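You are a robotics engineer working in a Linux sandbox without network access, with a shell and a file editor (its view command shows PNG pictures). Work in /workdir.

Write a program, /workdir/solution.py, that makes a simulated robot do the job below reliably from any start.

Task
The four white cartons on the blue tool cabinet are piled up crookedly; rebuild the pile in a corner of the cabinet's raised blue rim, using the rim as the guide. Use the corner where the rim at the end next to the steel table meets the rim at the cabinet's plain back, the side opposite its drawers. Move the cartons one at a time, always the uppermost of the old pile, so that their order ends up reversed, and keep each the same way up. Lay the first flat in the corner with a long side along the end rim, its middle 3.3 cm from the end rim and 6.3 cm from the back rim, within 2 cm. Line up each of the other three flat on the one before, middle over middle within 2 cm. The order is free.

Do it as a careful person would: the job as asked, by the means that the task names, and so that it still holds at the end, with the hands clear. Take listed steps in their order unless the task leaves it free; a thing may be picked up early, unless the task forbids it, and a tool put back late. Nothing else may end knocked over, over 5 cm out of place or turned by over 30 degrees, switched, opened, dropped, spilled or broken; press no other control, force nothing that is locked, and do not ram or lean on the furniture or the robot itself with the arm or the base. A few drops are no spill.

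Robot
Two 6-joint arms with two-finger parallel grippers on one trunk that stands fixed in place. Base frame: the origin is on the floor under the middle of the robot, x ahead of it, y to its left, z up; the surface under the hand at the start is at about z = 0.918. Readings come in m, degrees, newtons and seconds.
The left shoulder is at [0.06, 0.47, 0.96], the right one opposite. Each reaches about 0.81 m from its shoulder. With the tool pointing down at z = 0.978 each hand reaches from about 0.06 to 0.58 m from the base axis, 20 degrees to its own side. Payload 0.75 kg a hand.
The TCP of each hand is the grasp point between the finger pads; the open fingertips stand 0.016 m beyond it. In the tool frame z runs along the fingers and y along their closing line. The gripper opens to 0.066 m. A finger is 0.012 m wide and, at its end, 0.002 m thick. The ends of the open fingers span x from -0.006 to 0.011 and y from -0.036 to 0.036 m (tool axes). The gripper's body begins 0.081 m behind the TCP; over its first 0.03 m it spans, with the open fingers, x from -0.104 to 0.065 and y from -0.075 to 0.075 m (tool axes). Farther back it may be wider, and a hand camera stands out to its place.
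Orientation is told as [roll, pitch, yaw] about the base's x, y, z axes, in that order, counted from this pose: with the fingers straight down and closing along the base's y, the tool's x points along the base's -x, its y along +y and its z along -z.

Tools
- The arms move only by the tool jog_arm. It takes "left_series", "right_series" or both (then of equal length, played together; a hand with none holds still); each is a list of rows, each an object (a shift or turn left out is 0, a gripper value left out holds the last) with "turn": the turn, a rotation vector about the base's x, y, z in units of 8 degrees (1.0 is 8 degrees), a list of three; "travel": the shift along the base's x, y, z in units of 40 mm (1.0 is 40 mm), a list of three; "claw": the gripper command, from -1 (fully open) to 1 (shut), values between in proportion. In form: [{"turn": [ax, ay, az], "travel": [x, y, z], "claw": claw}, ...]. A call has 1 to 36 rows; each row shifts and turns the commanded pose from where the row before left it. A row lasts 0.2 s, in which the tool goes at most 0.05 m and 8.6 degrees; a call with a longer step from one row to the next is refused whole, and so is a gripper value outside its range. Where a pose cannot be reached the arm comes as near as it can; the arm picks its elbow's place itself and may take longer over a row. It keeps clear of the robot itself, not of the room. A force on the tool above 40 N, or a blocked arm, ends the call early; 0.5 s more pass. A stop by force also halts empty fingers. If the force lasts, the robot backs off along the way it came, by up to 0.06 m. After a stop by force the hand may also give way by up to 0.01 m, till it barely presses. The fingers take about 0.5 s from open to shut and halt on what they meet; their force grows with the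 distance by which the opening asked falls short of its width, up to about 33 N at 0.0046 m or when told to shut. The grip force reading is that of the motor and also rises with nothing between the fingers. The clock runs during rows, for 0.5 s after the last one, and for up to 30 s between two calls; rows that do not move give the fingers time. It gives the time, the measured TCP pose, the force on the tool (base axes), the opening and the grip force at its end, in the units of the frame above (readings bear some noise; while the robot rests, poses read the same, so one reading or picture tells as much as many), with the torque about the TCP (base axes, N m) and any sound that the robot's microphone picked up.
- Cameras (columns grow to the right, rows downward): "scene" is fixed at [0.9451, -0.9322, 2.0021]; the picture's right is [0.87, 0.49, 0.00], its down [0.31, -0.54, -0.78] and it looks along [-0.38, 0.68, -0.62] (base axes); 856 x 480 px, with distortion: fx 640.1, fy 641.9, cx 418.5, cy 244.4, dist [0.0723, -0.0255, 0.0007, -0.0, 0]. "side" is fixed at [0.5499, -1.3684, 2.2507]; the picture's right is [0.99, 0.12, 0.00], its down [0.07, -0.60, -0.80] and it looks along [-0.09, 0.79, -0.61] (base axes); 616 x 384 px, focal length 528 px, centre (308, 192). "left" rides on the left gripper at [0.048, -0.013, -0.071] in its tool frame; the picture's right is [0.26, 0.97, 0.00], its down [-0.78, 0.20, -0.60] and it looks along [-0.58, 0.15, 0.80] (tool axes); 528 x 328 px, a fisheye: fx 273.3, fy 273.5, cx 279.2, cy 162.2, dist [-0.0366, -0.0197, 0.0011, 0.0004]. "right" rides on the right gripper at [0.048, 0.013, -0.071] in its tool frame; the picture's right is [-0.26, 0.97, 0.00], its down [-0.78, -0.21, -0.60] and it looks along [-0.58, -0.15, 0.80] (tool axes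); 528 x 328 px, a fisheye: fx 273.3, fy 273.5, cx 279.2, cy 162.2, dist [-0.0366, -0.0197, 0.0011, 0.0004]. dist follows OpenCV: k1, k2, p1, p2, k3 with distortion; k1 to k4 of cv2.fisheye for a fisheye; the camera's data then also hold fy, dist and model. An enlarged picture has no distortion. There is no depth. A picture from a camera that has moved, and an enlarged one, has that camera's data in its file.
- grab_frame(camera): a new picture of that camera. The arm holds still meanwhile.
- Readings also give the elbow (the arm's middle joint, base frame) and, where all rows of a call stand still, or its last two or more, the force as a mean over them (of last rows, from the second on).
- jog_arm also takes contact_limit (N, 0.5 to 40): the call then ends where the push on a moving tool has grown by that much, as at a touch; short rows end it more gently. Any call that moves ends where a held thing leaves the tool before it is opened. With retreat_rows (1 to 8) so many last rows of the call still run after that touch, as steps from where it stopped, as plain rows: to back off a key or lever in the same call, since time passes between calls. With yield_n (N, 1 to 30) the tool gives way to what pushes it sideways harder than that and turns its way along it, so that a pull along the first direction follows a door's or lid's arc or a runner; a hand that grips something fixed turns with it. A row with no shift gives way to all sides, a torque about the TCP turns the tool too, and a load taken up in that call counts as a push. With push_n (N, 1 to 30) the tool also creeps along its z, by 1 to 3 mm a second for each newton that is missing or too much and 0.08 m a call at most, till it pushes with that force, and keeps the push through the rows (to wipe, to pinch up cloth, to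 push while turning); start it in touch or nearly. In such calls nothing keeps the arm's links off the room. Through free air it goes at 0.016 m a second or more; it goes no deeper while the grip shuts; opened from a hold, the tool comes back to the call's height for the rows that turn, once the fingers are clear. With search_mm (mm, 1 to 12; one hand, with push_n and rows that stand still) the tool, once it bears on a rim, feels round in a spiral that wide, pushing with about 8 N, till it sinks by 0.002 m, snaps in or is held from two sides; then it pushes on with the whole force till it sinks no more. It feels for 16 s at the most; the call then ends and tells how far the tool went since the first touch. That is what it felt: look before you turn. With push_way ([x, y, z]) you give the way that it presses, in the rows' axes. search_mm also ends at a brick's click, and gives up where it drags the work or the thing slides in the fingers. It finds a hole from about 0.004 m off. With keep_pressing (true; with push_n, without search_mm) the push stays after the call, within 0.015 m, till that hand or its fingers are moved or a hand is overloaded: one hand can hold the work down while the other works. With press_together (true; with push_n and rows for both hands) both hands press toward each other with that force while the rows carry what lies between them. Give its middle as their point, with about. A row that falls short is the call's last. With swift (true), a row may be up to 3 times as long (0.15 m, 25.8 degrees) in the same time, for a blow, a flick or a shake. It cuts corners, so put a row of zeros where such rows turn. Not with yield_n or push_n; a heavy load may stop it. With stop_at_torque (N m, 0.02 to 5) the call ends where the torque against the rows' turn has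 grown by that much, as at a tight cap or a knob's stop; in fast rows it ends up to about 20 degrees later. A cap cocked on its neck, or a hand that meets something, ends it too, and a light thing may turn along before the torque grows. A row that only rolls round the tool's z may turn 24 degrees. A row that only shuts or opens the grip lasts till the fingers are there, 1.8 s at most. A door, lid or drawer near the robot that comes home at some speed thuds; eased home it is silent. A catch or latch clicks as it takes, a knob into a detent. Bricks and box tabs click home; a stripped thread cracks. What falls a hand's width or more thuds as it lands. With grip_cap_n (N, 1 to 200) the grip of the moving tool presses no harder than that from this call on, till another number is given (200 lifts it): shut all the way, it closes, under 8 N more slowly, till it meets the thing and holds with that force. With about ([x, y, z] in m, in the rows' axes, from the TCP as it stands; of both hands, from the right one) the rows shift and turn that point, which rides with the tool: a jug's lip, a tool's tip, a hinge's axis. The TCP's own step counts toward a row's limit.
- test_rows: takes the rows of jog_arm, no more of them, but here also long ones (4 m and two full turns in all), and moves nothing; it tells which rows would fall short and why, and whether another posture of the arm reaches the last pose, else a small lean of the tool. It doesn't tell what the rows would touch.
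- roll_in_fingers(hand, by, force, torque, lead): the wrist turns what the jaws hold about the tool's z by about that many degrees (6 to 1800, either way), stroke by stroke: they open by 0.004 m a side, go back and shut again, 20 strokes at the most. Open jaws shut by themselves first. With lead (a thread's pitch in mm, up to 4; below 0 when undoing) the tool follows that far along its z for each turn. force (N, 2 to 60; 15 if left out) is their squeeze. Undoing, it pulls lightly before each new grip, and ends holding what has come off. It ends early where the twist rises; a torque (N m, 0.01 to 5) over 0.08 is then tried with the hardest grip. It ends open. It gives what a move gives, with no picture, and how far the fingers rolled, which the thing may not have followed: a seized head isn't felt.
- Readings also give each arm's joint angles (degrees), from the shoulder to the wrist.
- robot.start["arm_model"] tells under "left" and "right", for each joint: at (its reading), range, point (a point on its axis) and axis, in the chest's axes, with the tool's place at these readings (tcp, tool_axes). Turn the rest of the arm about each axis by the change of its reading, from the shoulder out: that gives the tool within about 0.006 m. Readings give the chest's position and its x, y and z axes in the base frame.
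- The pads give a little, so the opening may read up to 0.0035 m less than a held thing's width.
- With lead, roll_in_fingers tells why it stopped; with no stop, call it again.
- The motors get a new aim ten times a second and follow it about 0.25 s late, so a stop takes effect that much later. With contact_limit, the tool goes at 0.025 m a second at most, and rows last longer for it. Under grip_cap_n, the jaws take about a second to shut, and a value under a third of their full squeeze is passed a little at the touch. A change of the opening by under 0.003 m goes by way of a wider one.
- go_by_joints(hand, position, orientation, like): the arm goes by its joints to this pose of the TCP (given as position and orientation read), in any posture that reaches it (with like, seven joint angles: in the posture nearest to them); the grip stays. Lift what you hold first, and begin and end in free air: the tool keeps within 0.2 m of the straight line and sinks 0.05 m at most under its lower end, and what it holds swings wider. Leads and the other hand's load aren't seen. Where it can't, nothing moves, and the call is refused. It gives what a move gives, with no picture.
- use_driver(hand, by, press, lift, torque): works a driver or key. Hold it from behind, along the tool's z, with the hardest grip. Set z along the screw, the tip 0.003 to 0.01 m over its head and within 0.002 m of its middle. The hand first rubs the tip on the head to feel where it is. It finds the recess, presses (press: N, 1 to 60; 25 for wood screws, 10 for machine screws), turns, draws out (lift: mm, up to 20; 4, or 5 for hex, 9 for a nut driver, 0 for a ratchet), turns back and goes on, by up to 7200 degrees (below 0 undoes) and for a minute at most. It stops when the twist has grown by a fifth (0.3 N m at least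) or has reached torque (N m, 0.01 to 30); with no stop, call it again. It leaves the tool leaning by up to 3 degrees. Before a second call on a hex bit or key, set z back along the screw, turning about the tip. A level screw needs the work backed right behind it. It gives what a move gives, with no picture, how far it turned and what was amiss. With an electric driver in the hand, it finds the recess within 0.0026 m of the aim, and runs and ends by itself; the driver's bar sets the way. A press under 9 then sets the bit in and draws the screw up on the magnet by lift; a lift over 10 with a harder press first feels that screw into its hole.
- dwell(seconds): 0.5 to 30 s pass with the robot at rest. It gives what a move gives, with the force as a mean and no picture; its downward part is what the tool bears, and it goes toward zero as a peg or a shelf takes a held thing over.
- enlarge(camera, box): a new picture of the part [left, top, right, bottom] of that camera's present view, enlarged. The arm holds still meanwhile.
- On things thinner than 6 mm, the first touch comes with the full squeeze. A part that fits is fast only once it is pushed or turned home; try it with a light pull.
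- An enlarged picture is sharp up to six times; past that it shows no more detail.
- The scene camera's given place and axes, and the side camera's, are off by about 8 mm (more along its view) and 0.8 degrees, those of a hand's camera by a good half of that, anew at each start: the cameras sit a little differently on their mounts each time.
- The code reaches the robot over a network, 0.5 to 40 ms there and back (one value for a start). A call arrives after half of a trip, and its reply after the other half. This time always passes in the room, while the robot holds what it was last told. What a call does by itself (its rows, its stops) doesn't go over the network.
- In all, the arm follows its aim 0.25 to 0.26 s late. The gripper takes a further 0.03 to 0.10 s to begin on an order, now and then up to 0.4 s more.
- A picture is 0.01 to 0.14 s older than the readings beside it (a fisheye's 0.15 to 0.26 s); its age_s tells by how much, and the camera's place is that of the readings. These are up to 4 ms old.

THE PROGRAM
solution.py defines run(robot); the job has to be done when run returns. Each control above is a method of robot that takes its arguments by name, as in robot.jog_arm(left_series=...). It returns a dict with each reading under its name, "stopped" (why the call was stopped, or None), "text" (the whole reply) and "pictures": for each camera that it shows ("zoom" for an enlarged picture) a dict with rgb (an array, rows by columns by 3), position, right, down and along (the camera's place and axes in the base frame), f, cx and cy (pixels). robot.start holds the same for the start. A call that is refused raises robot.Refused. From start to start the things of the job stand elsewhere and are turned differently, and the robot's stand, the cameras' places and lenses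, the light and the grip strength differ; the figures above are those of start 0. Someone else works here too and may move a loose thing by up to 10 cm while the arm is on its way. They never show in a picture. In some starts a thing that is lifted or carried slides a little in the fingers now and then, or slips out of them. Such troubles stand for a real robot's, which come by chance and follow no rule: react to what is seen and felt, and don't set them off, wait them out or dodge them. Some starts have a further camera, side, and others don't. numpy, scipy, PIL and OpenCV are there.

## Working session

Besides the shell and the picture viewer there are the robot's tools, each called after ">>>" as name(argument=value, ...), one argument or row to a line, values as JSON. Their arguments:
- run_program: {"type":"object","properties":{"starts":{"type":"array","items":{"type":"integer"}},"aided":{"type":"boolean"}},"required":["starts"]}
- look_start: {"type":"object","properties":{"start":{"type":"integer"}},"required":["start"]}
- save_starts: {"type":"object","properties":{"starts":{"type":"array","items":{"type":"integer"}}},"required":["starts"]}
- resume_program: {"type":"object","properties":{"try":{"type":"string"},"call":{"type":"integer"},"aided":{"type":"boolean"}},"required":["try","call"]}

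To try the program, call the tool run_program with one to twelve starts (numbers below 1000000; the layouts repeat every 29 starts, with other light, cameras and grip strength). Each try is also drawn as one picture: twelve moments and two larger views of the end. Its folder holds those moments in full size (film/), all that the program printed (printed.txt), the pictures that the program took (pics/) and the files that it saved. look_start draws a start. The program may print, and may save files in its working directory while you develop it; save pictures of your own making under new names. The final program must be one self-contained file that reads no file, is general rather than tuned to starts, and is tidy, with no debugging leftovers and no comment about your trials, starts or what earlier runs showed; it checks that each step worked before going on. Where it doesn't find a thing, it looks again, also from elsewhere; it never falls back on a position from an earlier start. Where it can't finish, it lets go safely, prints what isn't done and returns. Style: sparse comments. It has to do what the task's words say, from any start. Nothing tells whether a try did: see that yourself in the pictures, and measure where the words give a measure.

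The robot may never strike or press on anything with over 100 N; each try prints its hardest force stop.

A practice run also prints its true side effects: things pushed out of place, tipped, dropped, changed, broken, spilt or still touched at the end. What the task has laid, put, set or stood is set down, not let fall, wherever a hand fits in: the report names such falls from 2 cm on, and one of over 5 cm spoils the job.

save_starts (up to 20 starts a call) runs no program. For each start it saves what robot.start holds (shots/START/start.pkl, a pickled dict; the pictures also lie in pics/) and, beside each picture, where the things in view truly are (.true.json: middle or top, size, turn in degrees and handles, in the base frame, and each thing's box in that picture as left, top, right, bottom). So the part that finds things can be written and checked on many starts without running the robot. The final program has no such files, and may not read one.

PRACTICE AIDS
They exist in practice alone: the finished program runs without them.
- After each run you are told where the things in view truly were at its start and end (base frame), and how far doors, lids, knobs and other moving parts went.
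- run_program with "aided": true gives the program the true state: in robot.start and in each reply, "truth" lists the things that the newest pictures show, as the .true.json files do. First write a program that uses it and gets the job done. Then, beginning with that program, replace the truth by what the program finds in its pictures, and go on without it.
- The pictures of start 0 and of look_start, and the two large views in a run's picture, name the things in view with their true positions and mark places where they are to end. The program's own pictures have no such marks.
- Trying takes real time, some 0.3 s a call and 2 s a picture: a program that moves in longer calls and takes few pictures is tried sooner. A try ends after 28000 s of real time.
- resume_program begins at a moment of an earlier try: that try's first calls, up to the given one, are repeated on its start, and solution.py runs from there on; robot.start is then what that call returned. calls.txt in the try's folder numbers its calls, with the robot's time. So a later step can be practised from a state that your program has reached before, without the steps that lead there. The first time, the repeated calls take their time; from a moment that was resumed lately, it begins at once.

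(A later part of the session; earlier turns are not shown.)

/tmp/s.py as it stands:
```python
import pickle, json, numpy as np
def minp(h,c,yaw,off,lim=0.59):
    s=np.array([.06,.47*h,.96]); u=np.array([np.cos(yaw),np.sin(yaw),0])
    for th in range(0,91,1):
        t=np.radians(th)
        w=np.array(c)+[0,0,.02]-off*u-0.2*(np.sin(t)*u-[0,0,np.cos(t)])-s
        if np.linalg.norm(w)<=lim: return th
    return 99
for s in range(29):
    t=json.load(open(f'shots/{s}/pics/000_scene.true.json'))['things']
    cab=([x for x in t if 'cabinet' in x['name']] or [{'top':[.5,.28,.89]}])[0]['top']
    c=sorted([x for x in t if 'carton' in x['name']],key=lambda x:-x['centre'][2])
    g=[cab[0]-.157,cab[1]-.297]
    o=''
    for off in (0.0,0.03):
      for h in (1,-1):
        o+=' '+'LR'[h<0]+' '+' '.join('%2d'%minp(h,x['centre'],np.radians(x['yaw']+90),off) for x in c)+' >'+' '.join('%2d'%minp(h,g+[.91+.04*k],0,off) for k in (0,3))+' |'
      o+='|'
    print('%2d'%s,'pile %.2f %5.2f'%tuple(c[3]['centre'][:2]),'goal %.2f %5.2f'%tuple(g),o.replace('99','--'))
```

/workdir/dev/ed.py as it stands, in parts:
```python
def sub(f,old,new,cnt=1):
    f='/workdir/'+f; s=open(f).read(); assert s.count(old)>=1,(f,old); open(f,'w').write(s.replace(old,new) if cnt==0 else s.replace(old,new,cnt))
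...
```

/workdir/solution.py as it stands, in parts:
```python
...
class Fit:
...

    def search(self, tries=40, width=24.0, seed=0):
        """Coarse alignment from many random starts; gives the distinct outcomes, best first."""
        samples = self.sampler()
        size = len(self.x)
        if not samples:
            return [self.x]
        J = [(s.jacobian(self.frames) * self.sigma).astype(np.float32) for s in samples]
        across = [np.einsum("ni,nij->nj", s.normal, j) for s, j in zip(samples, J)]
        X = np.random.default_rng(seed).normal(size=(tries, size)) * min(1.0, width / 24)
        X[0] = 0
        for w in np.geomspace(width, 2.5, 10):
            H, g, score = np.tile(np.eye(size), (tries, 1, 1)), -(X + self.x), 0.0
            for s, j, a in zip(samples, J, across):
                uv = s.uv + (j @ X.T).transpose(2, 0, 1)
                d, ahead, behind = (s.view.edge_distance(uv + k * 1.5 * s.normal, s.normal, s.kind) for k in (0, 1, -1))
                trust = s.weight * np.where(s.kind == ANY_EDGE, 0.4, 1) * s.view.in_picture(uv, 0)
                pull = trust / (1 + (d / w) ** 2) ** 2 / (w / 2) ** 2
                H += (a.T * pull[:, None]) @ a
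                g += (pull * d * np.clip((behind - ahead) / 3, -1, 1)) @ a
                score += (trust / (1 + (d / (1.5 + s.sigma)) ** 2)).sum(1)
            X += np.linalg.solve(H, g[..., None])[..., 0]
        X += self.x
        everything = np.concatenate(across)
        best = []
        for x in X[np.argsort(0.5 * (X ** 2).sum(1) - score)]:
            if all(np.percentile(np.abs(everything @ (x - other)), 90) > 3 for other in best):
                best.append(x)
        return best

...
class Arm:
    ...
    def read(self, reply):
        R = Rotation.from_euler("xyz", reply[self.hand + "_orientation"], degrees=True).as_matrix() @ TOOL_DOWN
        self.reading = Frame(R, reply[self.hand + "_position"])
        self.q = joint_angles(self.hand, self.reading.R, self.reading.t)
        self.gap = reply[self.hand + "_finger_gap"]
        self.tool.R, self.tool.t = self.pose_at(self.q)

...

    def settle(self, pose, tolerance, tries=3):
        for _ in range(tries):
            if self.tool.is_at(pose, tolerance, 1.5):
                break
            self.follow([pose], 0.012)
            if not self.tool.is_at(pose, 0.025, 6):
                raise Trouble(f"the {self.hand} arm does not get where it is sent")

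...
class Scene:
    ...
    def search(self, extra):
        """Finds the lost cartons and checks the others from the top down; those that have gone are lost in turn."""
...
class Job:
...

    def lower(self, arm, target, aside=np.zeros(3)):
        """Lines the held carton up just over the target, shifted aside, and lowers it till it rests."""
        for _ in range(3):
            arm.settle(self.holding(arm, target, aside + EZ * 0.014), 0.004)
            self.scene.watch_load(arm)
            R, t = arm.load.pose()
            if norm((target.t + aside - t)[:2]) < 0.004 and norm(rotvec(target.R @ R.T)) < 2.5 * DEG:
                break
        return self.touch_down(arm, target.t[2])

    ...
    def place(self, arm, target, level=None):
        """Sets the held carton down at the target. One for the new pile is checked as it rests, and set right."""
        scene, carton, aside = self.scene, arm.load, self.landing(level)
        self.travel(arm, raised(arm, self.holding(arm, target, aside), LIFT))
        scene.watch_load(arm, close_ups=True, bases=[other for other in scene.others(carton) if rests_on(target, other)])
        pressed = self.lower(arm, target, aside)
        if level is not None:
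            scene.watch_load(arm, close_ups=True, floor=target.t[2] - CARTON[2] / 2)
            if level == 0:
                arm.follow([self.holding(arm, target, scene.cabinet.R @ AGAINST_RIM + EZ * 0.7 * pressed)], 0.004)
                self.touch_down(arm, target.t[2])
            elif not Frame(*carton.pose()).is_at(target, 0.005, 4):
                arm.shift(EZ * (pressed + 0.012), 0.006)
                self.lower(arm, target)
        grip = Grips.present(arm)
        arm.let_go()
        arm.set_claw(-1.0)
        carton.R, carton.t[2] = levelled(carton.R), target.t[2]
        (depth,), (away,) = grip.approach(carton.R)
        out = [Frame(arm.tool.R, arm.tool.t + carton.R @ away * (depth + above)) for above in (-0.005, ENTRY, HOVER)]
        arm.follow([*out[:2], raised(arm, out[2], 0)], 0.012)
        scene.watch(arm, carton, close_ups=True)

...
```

```bash
cd /workdir; cat src/p4_plan.py; cat dev/ev.sh; cat dev/ed.py
```

```text
ENTRY = 0.012
HOVER = 0.04
LIFT = 0.03
REACH = 0.59
PUSH_GAP = 0.014


def hand_points(gap):
    finger = np.array([a + s * (b - a) for a, b in itertools.combinations(FINGER_HULL, 2) for s in (0.0, 0.3, 0.6, 1.0)])
    finger = np.unique(finger + EY * gap / 2, axis=0)
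    return np.concatenate([finger, finger * [1, -1, 1], *(surface(*part) for part in HAND_PARTS)])


HAND_POINTS = hand_points(OPEN_GAP)
CARTON_POINTS = surface(CARTON)


def clearance(arm, R, t, obstacles, points=HAND_POINTS):
    """The least distance of hand and arm from the obstacles at each of a row of tool poses."""
    hand = points @ np.swapaxes(R, 1, 2) + t[:, None]
    limbs = np.stack([end - back * axes[..., 2] for axes, end in links(arm.hand, arm.joints_for(R, t))[:2]
                      for back in np.arange(0, 0.3, 0.04)], 1)
    return np.min([np.minimum(box.distance(hand).min(1), box.distance(limbs).min(1) - 0.045) for box in obstacles], 0)


def raised(arm, pose, height):
    """The pose lifted, and drawn toward the shoulder as far as the arm's reach asks."""
    t = pose.t + EZ * height
    wrist = t - arm.rest.t - WRIST * (arm.rest.R.T @ pose.R)[:, 2] - SHOULDERS[arm.hand]
    excess = norm(wrist[:2]) - np.sqrt(max(REACH ** 2 - wrist[2] ** 2, 0))
    return Frame(pose.R, t - max(excess, 0) * unit(wrist * [1, 1, 0]))


def ways(arm, start, goal):
    """Ways to the goal: straight, sloping, over the top, round a corner, and with a step aside at either end."""
    def over(a, b, level):
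        return [raised(arm, pose, level - pose.t[2]) for pose in (a, b)] + [goal]

    low, high = sorted((start, goal), key=lambda pose: pose.t[2])
    top = high.t[2]
    yield [goal]
    for share, rise in grid((0.25, 0.4, 0.55, 0.7), (0.0, 0.015)):
        R = turn(share * rotvec(low.R @ high.R.T)) @ high.R
        yield [raised(arm, Frame(R, high.t + share * (low.t - high.t) * [1, 1, 0]), rise), goal]
    for rise in np.arange(0, 0.25, 0.03):
        yield over(start, goal, top + rise)
    for (near, far), share in itertools.product(((start, goal), (goal, start)), (0.6, 1.0)):
        yield [Frame(near.R, near.t + EY * share * (far.t - near.t)), goal]
    for length, rise, angle in grid((0.05, 0.1), (0.01, 0.05, 0.12), np.arange(8) * np.pi / 4):
        aside = length * turn(EZ * angle)[:, 0]
        yield over(Frame(start.R, start.t + aside), goal, top + rise)
        yield over(start, Frame(goal.R, goal.t + aside), top + rise)


def route(arm, goal, obstacles, wanted=0.03):
    """The first way to the goal that keeps its distance, or else the best one, bent till it keeps the most."""
    points = HAND_POINTS
    if arm.load is not None:
        points = np.concatenate([points, arm.tool.to_local(arm.load.to_room(CARTON_POINTS))])

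    def judged(way):
        q = arm.path(way)
        room = joint_room(q)
        if room.min() < min(0, room[0], room[-1]) - 2 * DEG:
            return np.inf, np.inf, False, way
        R, t = arm.pose_at(q)
        clear = clearance(arm, R, t, obstacles, points)
        # Next to a tight end the way may be as tight, but it has to widen from there.
        allowed = np.min([clear[i] + 0.15 * norm(t - t[i]) for i in (0, -1)], 0)
        short = np.maximum(np.minimum(wanted, allowed) - clear, 0)
        short = short.max() + short.mean()
        free = clear.min() > min(0.01, clear[0] - 0.003, clear[-1] - 0.003)
        return short + 0.02 * norm(np.diff(t, axis=0)).sum(), short, free, way

    best = (np.inf, np.inf, False, [goal])
    for way in ways(arm, Frame(*arm.tool.pose()), goal):
        outcome = judged(way)
        if outcome[1] < 0.005:
            return way
        best = min(best, outcome, key=lambda outcome: outcome[0])
    q = arm.path(best[-1])
    q, chance = q[np.linspace(0, len(q) - 1, 7).astype(int)[1:-1]], np.random.default_rng(0)
    bent = judged([*map(Frame, *arm.pose_at(q)), goal])
    for _ in range(300):
        bump = np.exp(-((np.arange(5) - chance.uniform(-1, 5)) / 1.2) ** 2)
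        trial = q + np.outer(bump, chance.normal(size=6) * [1, 1, 1.5, 2, 2, 2]) * chance.choice((1.5, 4)) * DEG
        outcome = judged([*map(Frame, *arm.pose_at(trial)), goal])
        if outcome[0] < bent[0]:
            q, bent = trial, outcome
        if bent[1] < 0.005:
            break
    *_, free, way = min(best, bent, key=lambda outcome: (not outcome[2], outcome[0]))
    if not free:
        raise Trouble(f"the {arm.hand} arm has no free way")
    return way


class Grips:
    """Ways to hold a carton, in its own frame: the tool's axes, the place of the pads and the axis between them."""

    def __init__(self, R, pad, across, cost):
        self.R, self.pad, self.across, self.cost = R, pad, across, cost

    @classmethod
    def every(cls):
        """On each of the four long faces, either way round: tilted, off the middle, leaning, deep or shallow."""
        pitch, offset, lean, depth = grid(np.arange(-15, 76, 5) * DEG, np.arange(-0.04, 0.041, 0.01),
                                          np.array([0, -5, 5]) * DEG, (0.021, 0.015)).T
        cost = (offset / 0.018) ** 2 + (lean / (3.5 * DEG)) ** 2 + (depth < 0.02)
        parts = []
        for roll, yaw in grid(np.arange(4) * np.pi / 2, (0, np.pi)):
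            face = np.rint(turn(EX * roll) @ turn(EZ * yaw))
            pad = np.outer(-offset, EX) + np.outer(half_height(face.T) - depth, EZ)
            parts.append((face @ about(EY, -pitch) @ TOOL_DOWN @ about(EX, lean), pad @ face.T,
                          np.tile(face[:, 1], (len(pad), 1)), cost))
        return cls(*(np.concatenate(column) for column in zip(*parts)))

    @classmethod
    def present(cls, arm):
        R = arm.load.R.T
        return cls(R[None], (R @ (PAD - arm.load.t))[None], np.rint(R[None, :, 1]), np.zeros(1))

    def __getitem__(self, which):
        return Grips(*(column[np.atleast_1d(which)] for column in (self.R, self.pad, self.across, self.cost)))

    def approach(self, R):
        """With the carton turned by R: how far the pads are under its upper face, and the way out per metre of rise."""
        up = up_axis(R.reshape(-1, 3, 3)[0])
        back = unit((self.R[..., 2] * self.across).sum(-1, keepdims=True) * self.across - self.R[..., 2])
        return np.abs(up) @ CARTON / 2 - self.pad @ up, (back + up) / np.maximum(1 + back @ up, 0.1)[:, None]

    def poses(self, R, t, above=None):
        """Tool poses for carton poses by grips: holding, or with the pads so far above the carton."""
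        depth, away = self.approach(R)
        pad = self.pad if above is None else self.pad + (depth + above)[:, None] * away
        return R[..., None, :, :] @ self.R, (pad - self.R @ PAD) @ np.swapaxes(R, -1, -2) + t[..., None, :]

    def on(self, carton, above=None):
        R, t = self.poses(carton.R, carton.t, above)
        return Frame(R[0], t[0])

    def awkwardness(self, R):
        """Grows with the tool's tilt on a carton turned by R; endless where the grip does not come from above."""
        up, depth = up_axis(R), self.approach(R)[0]
        pitch = np.arctan2(-self.R[..., 0] @ up, -self.R[..., 2] @ up) / DEG
        usable = (np.abs(self.across @ up) < 0.5) & (depth > 0.004) & (depth < 0.055) & (pitch > -62) & (pitch < 78)
        return np.where(usable, ((pitch - 15) / 42) ** 2 + (np.maximum(pitch - 45, 0) / 11) ** 2 + (depth / 0.04) ** 4, np.inf)

    def strain(self, arm, R, t):
        """Grows as the arm has to stretch; endless where it cannot reach."""
        q = np.stack([arm.joints_for(*self.poses(R, t, above)) for above in (None, ENTRY)])
        bend = q[..., 2].min(0) / DEG
        cost = (np.maximum(48 - bend, 0) / 12) ** 2 + (np.maximum(36 - bend, 0) / 4) ** 2
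        return np.where(joint_room(q).min(0) > 0, cost, np.inf)

    def fit(self, arm, carton, obstacles, margin=0.008):
        """Which of the grips get to the carton and away from it without touching anything."""
        free = np.arange(len(self.R))
        for above in (None, ENTRY, HOVER):
            if len(free):
                R, t = self[free].poses(carton.R, carton.t, above)
                free = free[(clearance(arm, R, t, obstacles) > margin) & (clearance(arm, R, t, [carton]) > -0.002)]
        return np.isin(np.arange(len(self.R)), free)


GRIPS = Grips.every()


def both_ways(carton):
    return [Box(CARTON, carton.R @ turn(EZ * angle), carton.t) for angle in (0, np.pi)]


def handy_grips(arm, poses, obstacles, most, lies=()):
    """The best grips that serve at all these poses of a carton, and also in these lies, with what each costs."""
    cost = GRIPS.cost + sum(GRIPS.awkwardness(R) for R in (*lies, *(pose.R for pose in poses)))
    usable = np.flatnonzero(np.isfinite(cost))
    for pose in poses:
        cost[usable] += GRIPS[usable].strain(arm, pose.R, pose.t)
    usable = np.argsort(cost)[:np.isfinite(cost).sum()]
    chosen = np.zeros(0, int)
    for first in range(0, len(usable), 40):
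        some = usable[first:first + 40]
        for pose in poses:
            some = some[GRIPS[some].fit(arm, pose, obstacles)]
        chosen = np.r_[chosen, some][:most]
        if len(chosen) == most:
            break
    return GRIPS[chosen], cost[chosen]


def direct_moves(scene, carton, goal):
    for arm, target in itertools.product(scene.arms, both_ways(goal)):
        grips, cost = handy_grips(arm, [carton, target], scene.obstacles(carton), 1)
        if len(cost):
            yield cost[0], arm, grips, target


def free_spots(scene, carton, lie):
    """Poses on the mat for a carton in this lie that keep off the rim, the corner and the other cartons."""
    table = grid(np.linspace(-0.17, 0.11, 9), np.linspace(-0.27, 0.27, 17), np.arange(0, 360, 15) * DEG)
    R = scene.cabinet.R @ about(EZ, table[:, 2]) @ lie
    t = scene.cabinet.to_room(np.c_[table[:, :2], np.full(len(table), half_height(lie))])
    outline = surface(CARTON, step=0.04) @ np.swapaxes(R, 1, 2) + t[:, None]
    free = scene.cabinet.over_mat(outline, -0.014).all(1)
    for other in (*scene.others(carton), scene.corner()):
        free &= other.distance(outline).min(1) > 0.05
    cost = (norm(t - carton.pose()[1]) / 0.3) ** 2 + np.sin(table[:, 2]) ** 2 + ~scene.cabinet.over_mat(outline, -0.04).all(1)
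    return R[free], t[free], cost[free]


def best_spot(spots, visits, obstacles):
    """The cheapest spot that each visit (arm, grips, their costs) can get at, with its cost and the first grip."""
    R, t, spot_cost = spots
    total = spot_cost + sum(cost.min(1) for _, _, cost in visits)
    for i in np.argsort(total)[:min(np.isfinite(total).sum(), 80)]:
        spot, chosen = Box(CARTON, R[i], t[i]), []
        for arm, grips, cost in visits:
            some = np.argsort(cost[i])[:min(np.isfinite(cost[i]).sum(), 6)]
            chosen += [(cost[i, j], arm, grips[j]) for j in some[grips[some].fit(arm, spot, obstacles)][:1]]
        if len(chosen) == len(visits):
            return spot_cost[i] + sum(choice[0] for choice in chosen), *chosen[0][1:], spot
    return None


def moves_aside(scene, carton, lie, onward):
    """Moves that set the carton on the mat in this lie, such that one more move gets it to one of onward (poses, lies)."""
    (R, t, spot_cost), obstacles = free_spots(scene, carton, lie), scene.obstacles(carton)
    if not onward:
        spot_cost = spot_cost + (norm(t - scene.corner().t) / 0.2) ** 2 + 9 * (norm(t - carton.t) < 0.06)

    def visits(ends):
        for arm, (poses, lies) in itertools.product(scene.arms, ends):
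            grips, cost = handy_grips(arm, poses, obstacles, 40, (lie, *lies))
            if len(cost):
                yield arm, grips, cost + grips.strain(arm, R, t)

    legs = [visits(ends) for ends in ([([carton], [])], onward) if ends]
    moves = (best_spot((R, t, spot_cost), pair, obstacles) for pair in itertools.product(*legs))
    return [move for move in moves if move is not None]


def plan_move(scene, carton, goal, detour):
    """The arm, the grip and the carton's next pose on its way to the goal, or just out of the way.

    A carton that has turned over is first stood on end, from where it can be laid the right way up.
    """
    moves, to_goal = [], []
    if goal is not None:
        moves, to_goal = list(direct_moves(scene, carton, goal)), [([pose], []) for pose in both_ways(goal)]
    if min((move[0] for move in moves), default=np.inf) > detour:
        moves += [(cost + detour, *rest) for cost, *rest in moves_aside(scene, carton, UPRIGHT, to_goal)]
    standing, as_it_is = [ON_END, ON_END.T], [levelled(carton.R)]
    for lies, onward in ((standing, to_goal), ([UPRIGHT], []), (standing, []),
                         (as_it_is, [([], [lie]) for lie in standing]), (as_it_is, [])):
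        moves = moves or [move for lie in lies for move in moves_aside(scene, carton, lie, onward)]
    return min(moves, key=lambda move: move[0])[1:] if moves else None


def strokes(scene, arm, carton, way):
    """Rows of tool poses that come down behind the carton and push it by way, each with its cost."""
    along = unit(way)
    reach = np.max((carton.t - carton.corners()) @ along)
    heading, pitch, lean, aside = grid(np.arange(-180, 180, 22.5) * DEG, np.arange(-30, 61, 15) * DEG,
                                       np.arange(-30, 31, 15) * DEG, (0, -0.008, 0.008)).T
    R = about(EZ, np.arctan2(along[1], along[0]) + heading) @ about(EX, lean) @ about(EY, -pitch) @ TOOL_DOWN
    touch = np.r_[carton.t[:2], MAT_Z + 0.023] - reach * along + np.outer(aside, np.cross(EZ, along)) - R @ PAD
    steps = [-0.02 * along + 0.07 * EZ, -0.02 * along, way / 2, way, way - 0.015 * along, way - 0.02 * along + 0.07 * EZ]
    cost = ((pitch / DEG - 15) / 40) ** 2 + (lean / (20 * DEG)) ** 2 + (aside / 0.005) ** 2 + 4 * np.sin(heading) ** 2
    free = np.flatnonzero(np.min([joint_room(arm.joints_for(R, touch + step)) for step in steps], 0) > 0)
    for i, step in enumerate(steps):
        obstacles = scene.obstacles(None if i < 2 else carton)
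        clear = clearance(arm, R[free], touch[free] + step, obstacles, hand_points(PUSH_GAP))
        cost[free] += (0.015 / np.maximum(clear, 0.001)) ** 2
        free = free[clear > 0.007]
    return [(cost[j], [Frame(R[j], touch[j] + step) for step in steps]) for j in free]


def plan_push(scene, carton):
    """The arm, the stroke and the shift that push a carton out of a spot too tight for a grip."""
    obstacles, pushes = scene.obstacles(carton), []
    outline = carton.to_room(CARTON_POINTS)
    along = unit(carton.R[:, 0] * [1, 1, 0])
    for sign in (-1, 1):
        for length in np.arange(0.01, 0.2, 0.01):
            way = sign * length * along
            if not scene.cabinet.over_mat(outline + way, 0.004).all() or any(
                    other.distance(outline + way).min() < min(other.distance(outline).min(), 0.002) - 0.004
                    for other in scene.others(carton)):
                break
            short = Box(CARTON, carton.R, carton.t + 0.8 * way)
            if length > 0.035 and any((handy_grips(arm, [short], obstacles, 1)[1] < 6).any() for arm in scene.arms):
                pushes += [(cost + length / 0.05, arm, poses, way) for arm in scene.arms
                           for cost, poses in strokes(scene, arm, carton, way)]
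                break
    return min(pushes, key=lambda push: push[0])[1:] if pushes else None


def parking(arm):
    shoulder = SHOULDERS[arm.hand]
    return Frame(TOOL_DOWN, shoulder + [0.07, -0.1 * np.sign(shoulder[1]), 0.2])


def lookouts(arm, target, obstacles, pitch=None):
    """Free tool poses from which the hand camera looks toward the target, the handiest first."""
    found = []
    for bearing, radius in grid(np.arange(-80, 81, 20) * DEG, (0.2, 0.3, 0.4)):
        wrist = SHOULDERS[arm.hand] + [radius * np.cos(bearing), radius * np.sin(bearing), 0.36]
        way = target - wrist
        tilt = np.clip(np.arctan2(norm(way[:2]), -way[2] - 0.13) - 37 * DEG, 0, None) if pitch is None else pitch
        R = turn(EZ * np.arctan2(way[1], way[0])) @ turn(-EY * tilt) @ TOOL_DOWN
        pose = Frame(R, wrist + WRIST * R[:, 2])
        if joint_room(arm.joints_for(R, pose.t)) > 0 and clearance(arm, R[None], pose.t[None], obstacles)[0] > 0.05:
            found.append((abs(norm(way[:2]) - 0.4) + radius / 2, pose))
    return [pose for _, pose in sorted(found, key=lambda f: f[0])]
#!/bin/bash
# events of a run
grep "PLAN\|PUSH\|TROUBLE\|HALT\|FORCED\|search\|FLIPPED\|Traceback\|Error" /workdir/runs/$1*/dbg.txt | sed 's/ 0\/0//g; s/ err .* vs/ vs/; s/; the commanded.*//' | cut -c1-${2:-150}
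def sub(f,old,new,cnt=1):
    f='/workdir/'+f; s=open(f).read(); assert s.count(old)>=1,(f,old); open(f,'w').write(s.replace(old,new) if cnt==0 else s.replace(old,new,cnt))
def between(f,a,b,new):
    f='/workdir/'+f; s=open(f).read(); i=s.index(a); j=s.index(b,i) if b else len(s); open(f,'w').write(s[:i]+new+s[j:])
V,A,C,P,J=['src/p%s.py'%x for x in ('1_vision','2_arm','3_scene','4_plan','5_job')]
```

```bash
cd /workdir; cp -r src src_v4; cat > dev/e1.py <<'E'
from ed import *
sub(J,"def lower(self, arm, target, aside=np.zeros(3)):","def lower(self, arm, target, aside):")
sub(J,"                self.lower(arm, target)\n","                self.lower(arm, target, aside)\n")
sub(A,"def settle(self, pose, tolerance, tries=3):\n        for _ in range(tries):","def settle(self, pose, tolerance):\n        for _ in range(3):")
sub(V,"def search(self, tries=40, width=24.0, seed=0):","def search(self, tries, width):")
sub(V,"np.random.default_rng(seed)","np.random.default_rng(0)")
E
(cd dev; python3 e1.py); ./build
python3 - <<'E'
import ast,re
s=open('/workdir/solution.py').read(); t=ast.parse(s)
names=set()
for n in ast.walk(t):
    if isinstance(n,(ast.FunctionDef,ast.ClassDef)): names.add(n.name)
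    if isinstance(n,ast.Name) and isinstance(n.ctx,ast.Store): names.add(n.id)
    if isinstance(n,ast.Attribute) and isinstance(n.ctx,ast.Store): names.add(n.attr)
    if isinstance(n,ast.arg): names.add(n.arg)
    if isinstance(n,ast.alias): names.add(n.name.split('.')[-1] if not n.asname else n.asname)
print([n for n in sorted(names) if len(re.findall(r'\b'+n+r'\b',s))<2])
print(max(len(l) for l in s.splitlines()))
print([l for l in s.splitlines() if '#' in l])
E
ls runs
```

```text
1696 solution.py
['__getitem__']
129
["# Finger outline in the tool frame, y counted outward from the finger's inner face.", '        # Errors along one edge go together, so a long edge counts for less than its samples.', "        # From afar a carton's size in the picture is too rough a measure of its distance.", '# Joint order: base turn, upper arm from upright, elbow bend, wrist roll, wrist bend, tool roll.', "# How far the joints may be from their readings, followed by the spread of the shoulder's place.", '# Sizes and middles of the finger rail, the hand camera, the housing opposite it and the wrist.', '        # Next to a tight end the way may be as tight, but it has to widen from there.']
003_start0
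004_start26
005_start13
006_start15
007_start15
008_start10
008_start2
008_start26
008_start5
009_start10
009_start2
009_start26
010_start1
010_start26
010_start3
010_start4
010_start6
010_start7
010_start8
010_start9
011_start2
011_start21
011_start24
011_start26
011_start4
011_start5
011_start6
011_start7
012_start30
012_start31
012_start34
012_start38
012_start40
012_start42
012_start45
012_start49
012_start50
012_start53
013_start55
013_start66
013_start68
013_start70
013_start72
013_start73
013_start75
013_start76
013_start77
013_start80
013_start81
013_start83
014_start61
014_start66
014_start72
014_start73
014_start78
014_start83
014_start85
014_start86
```

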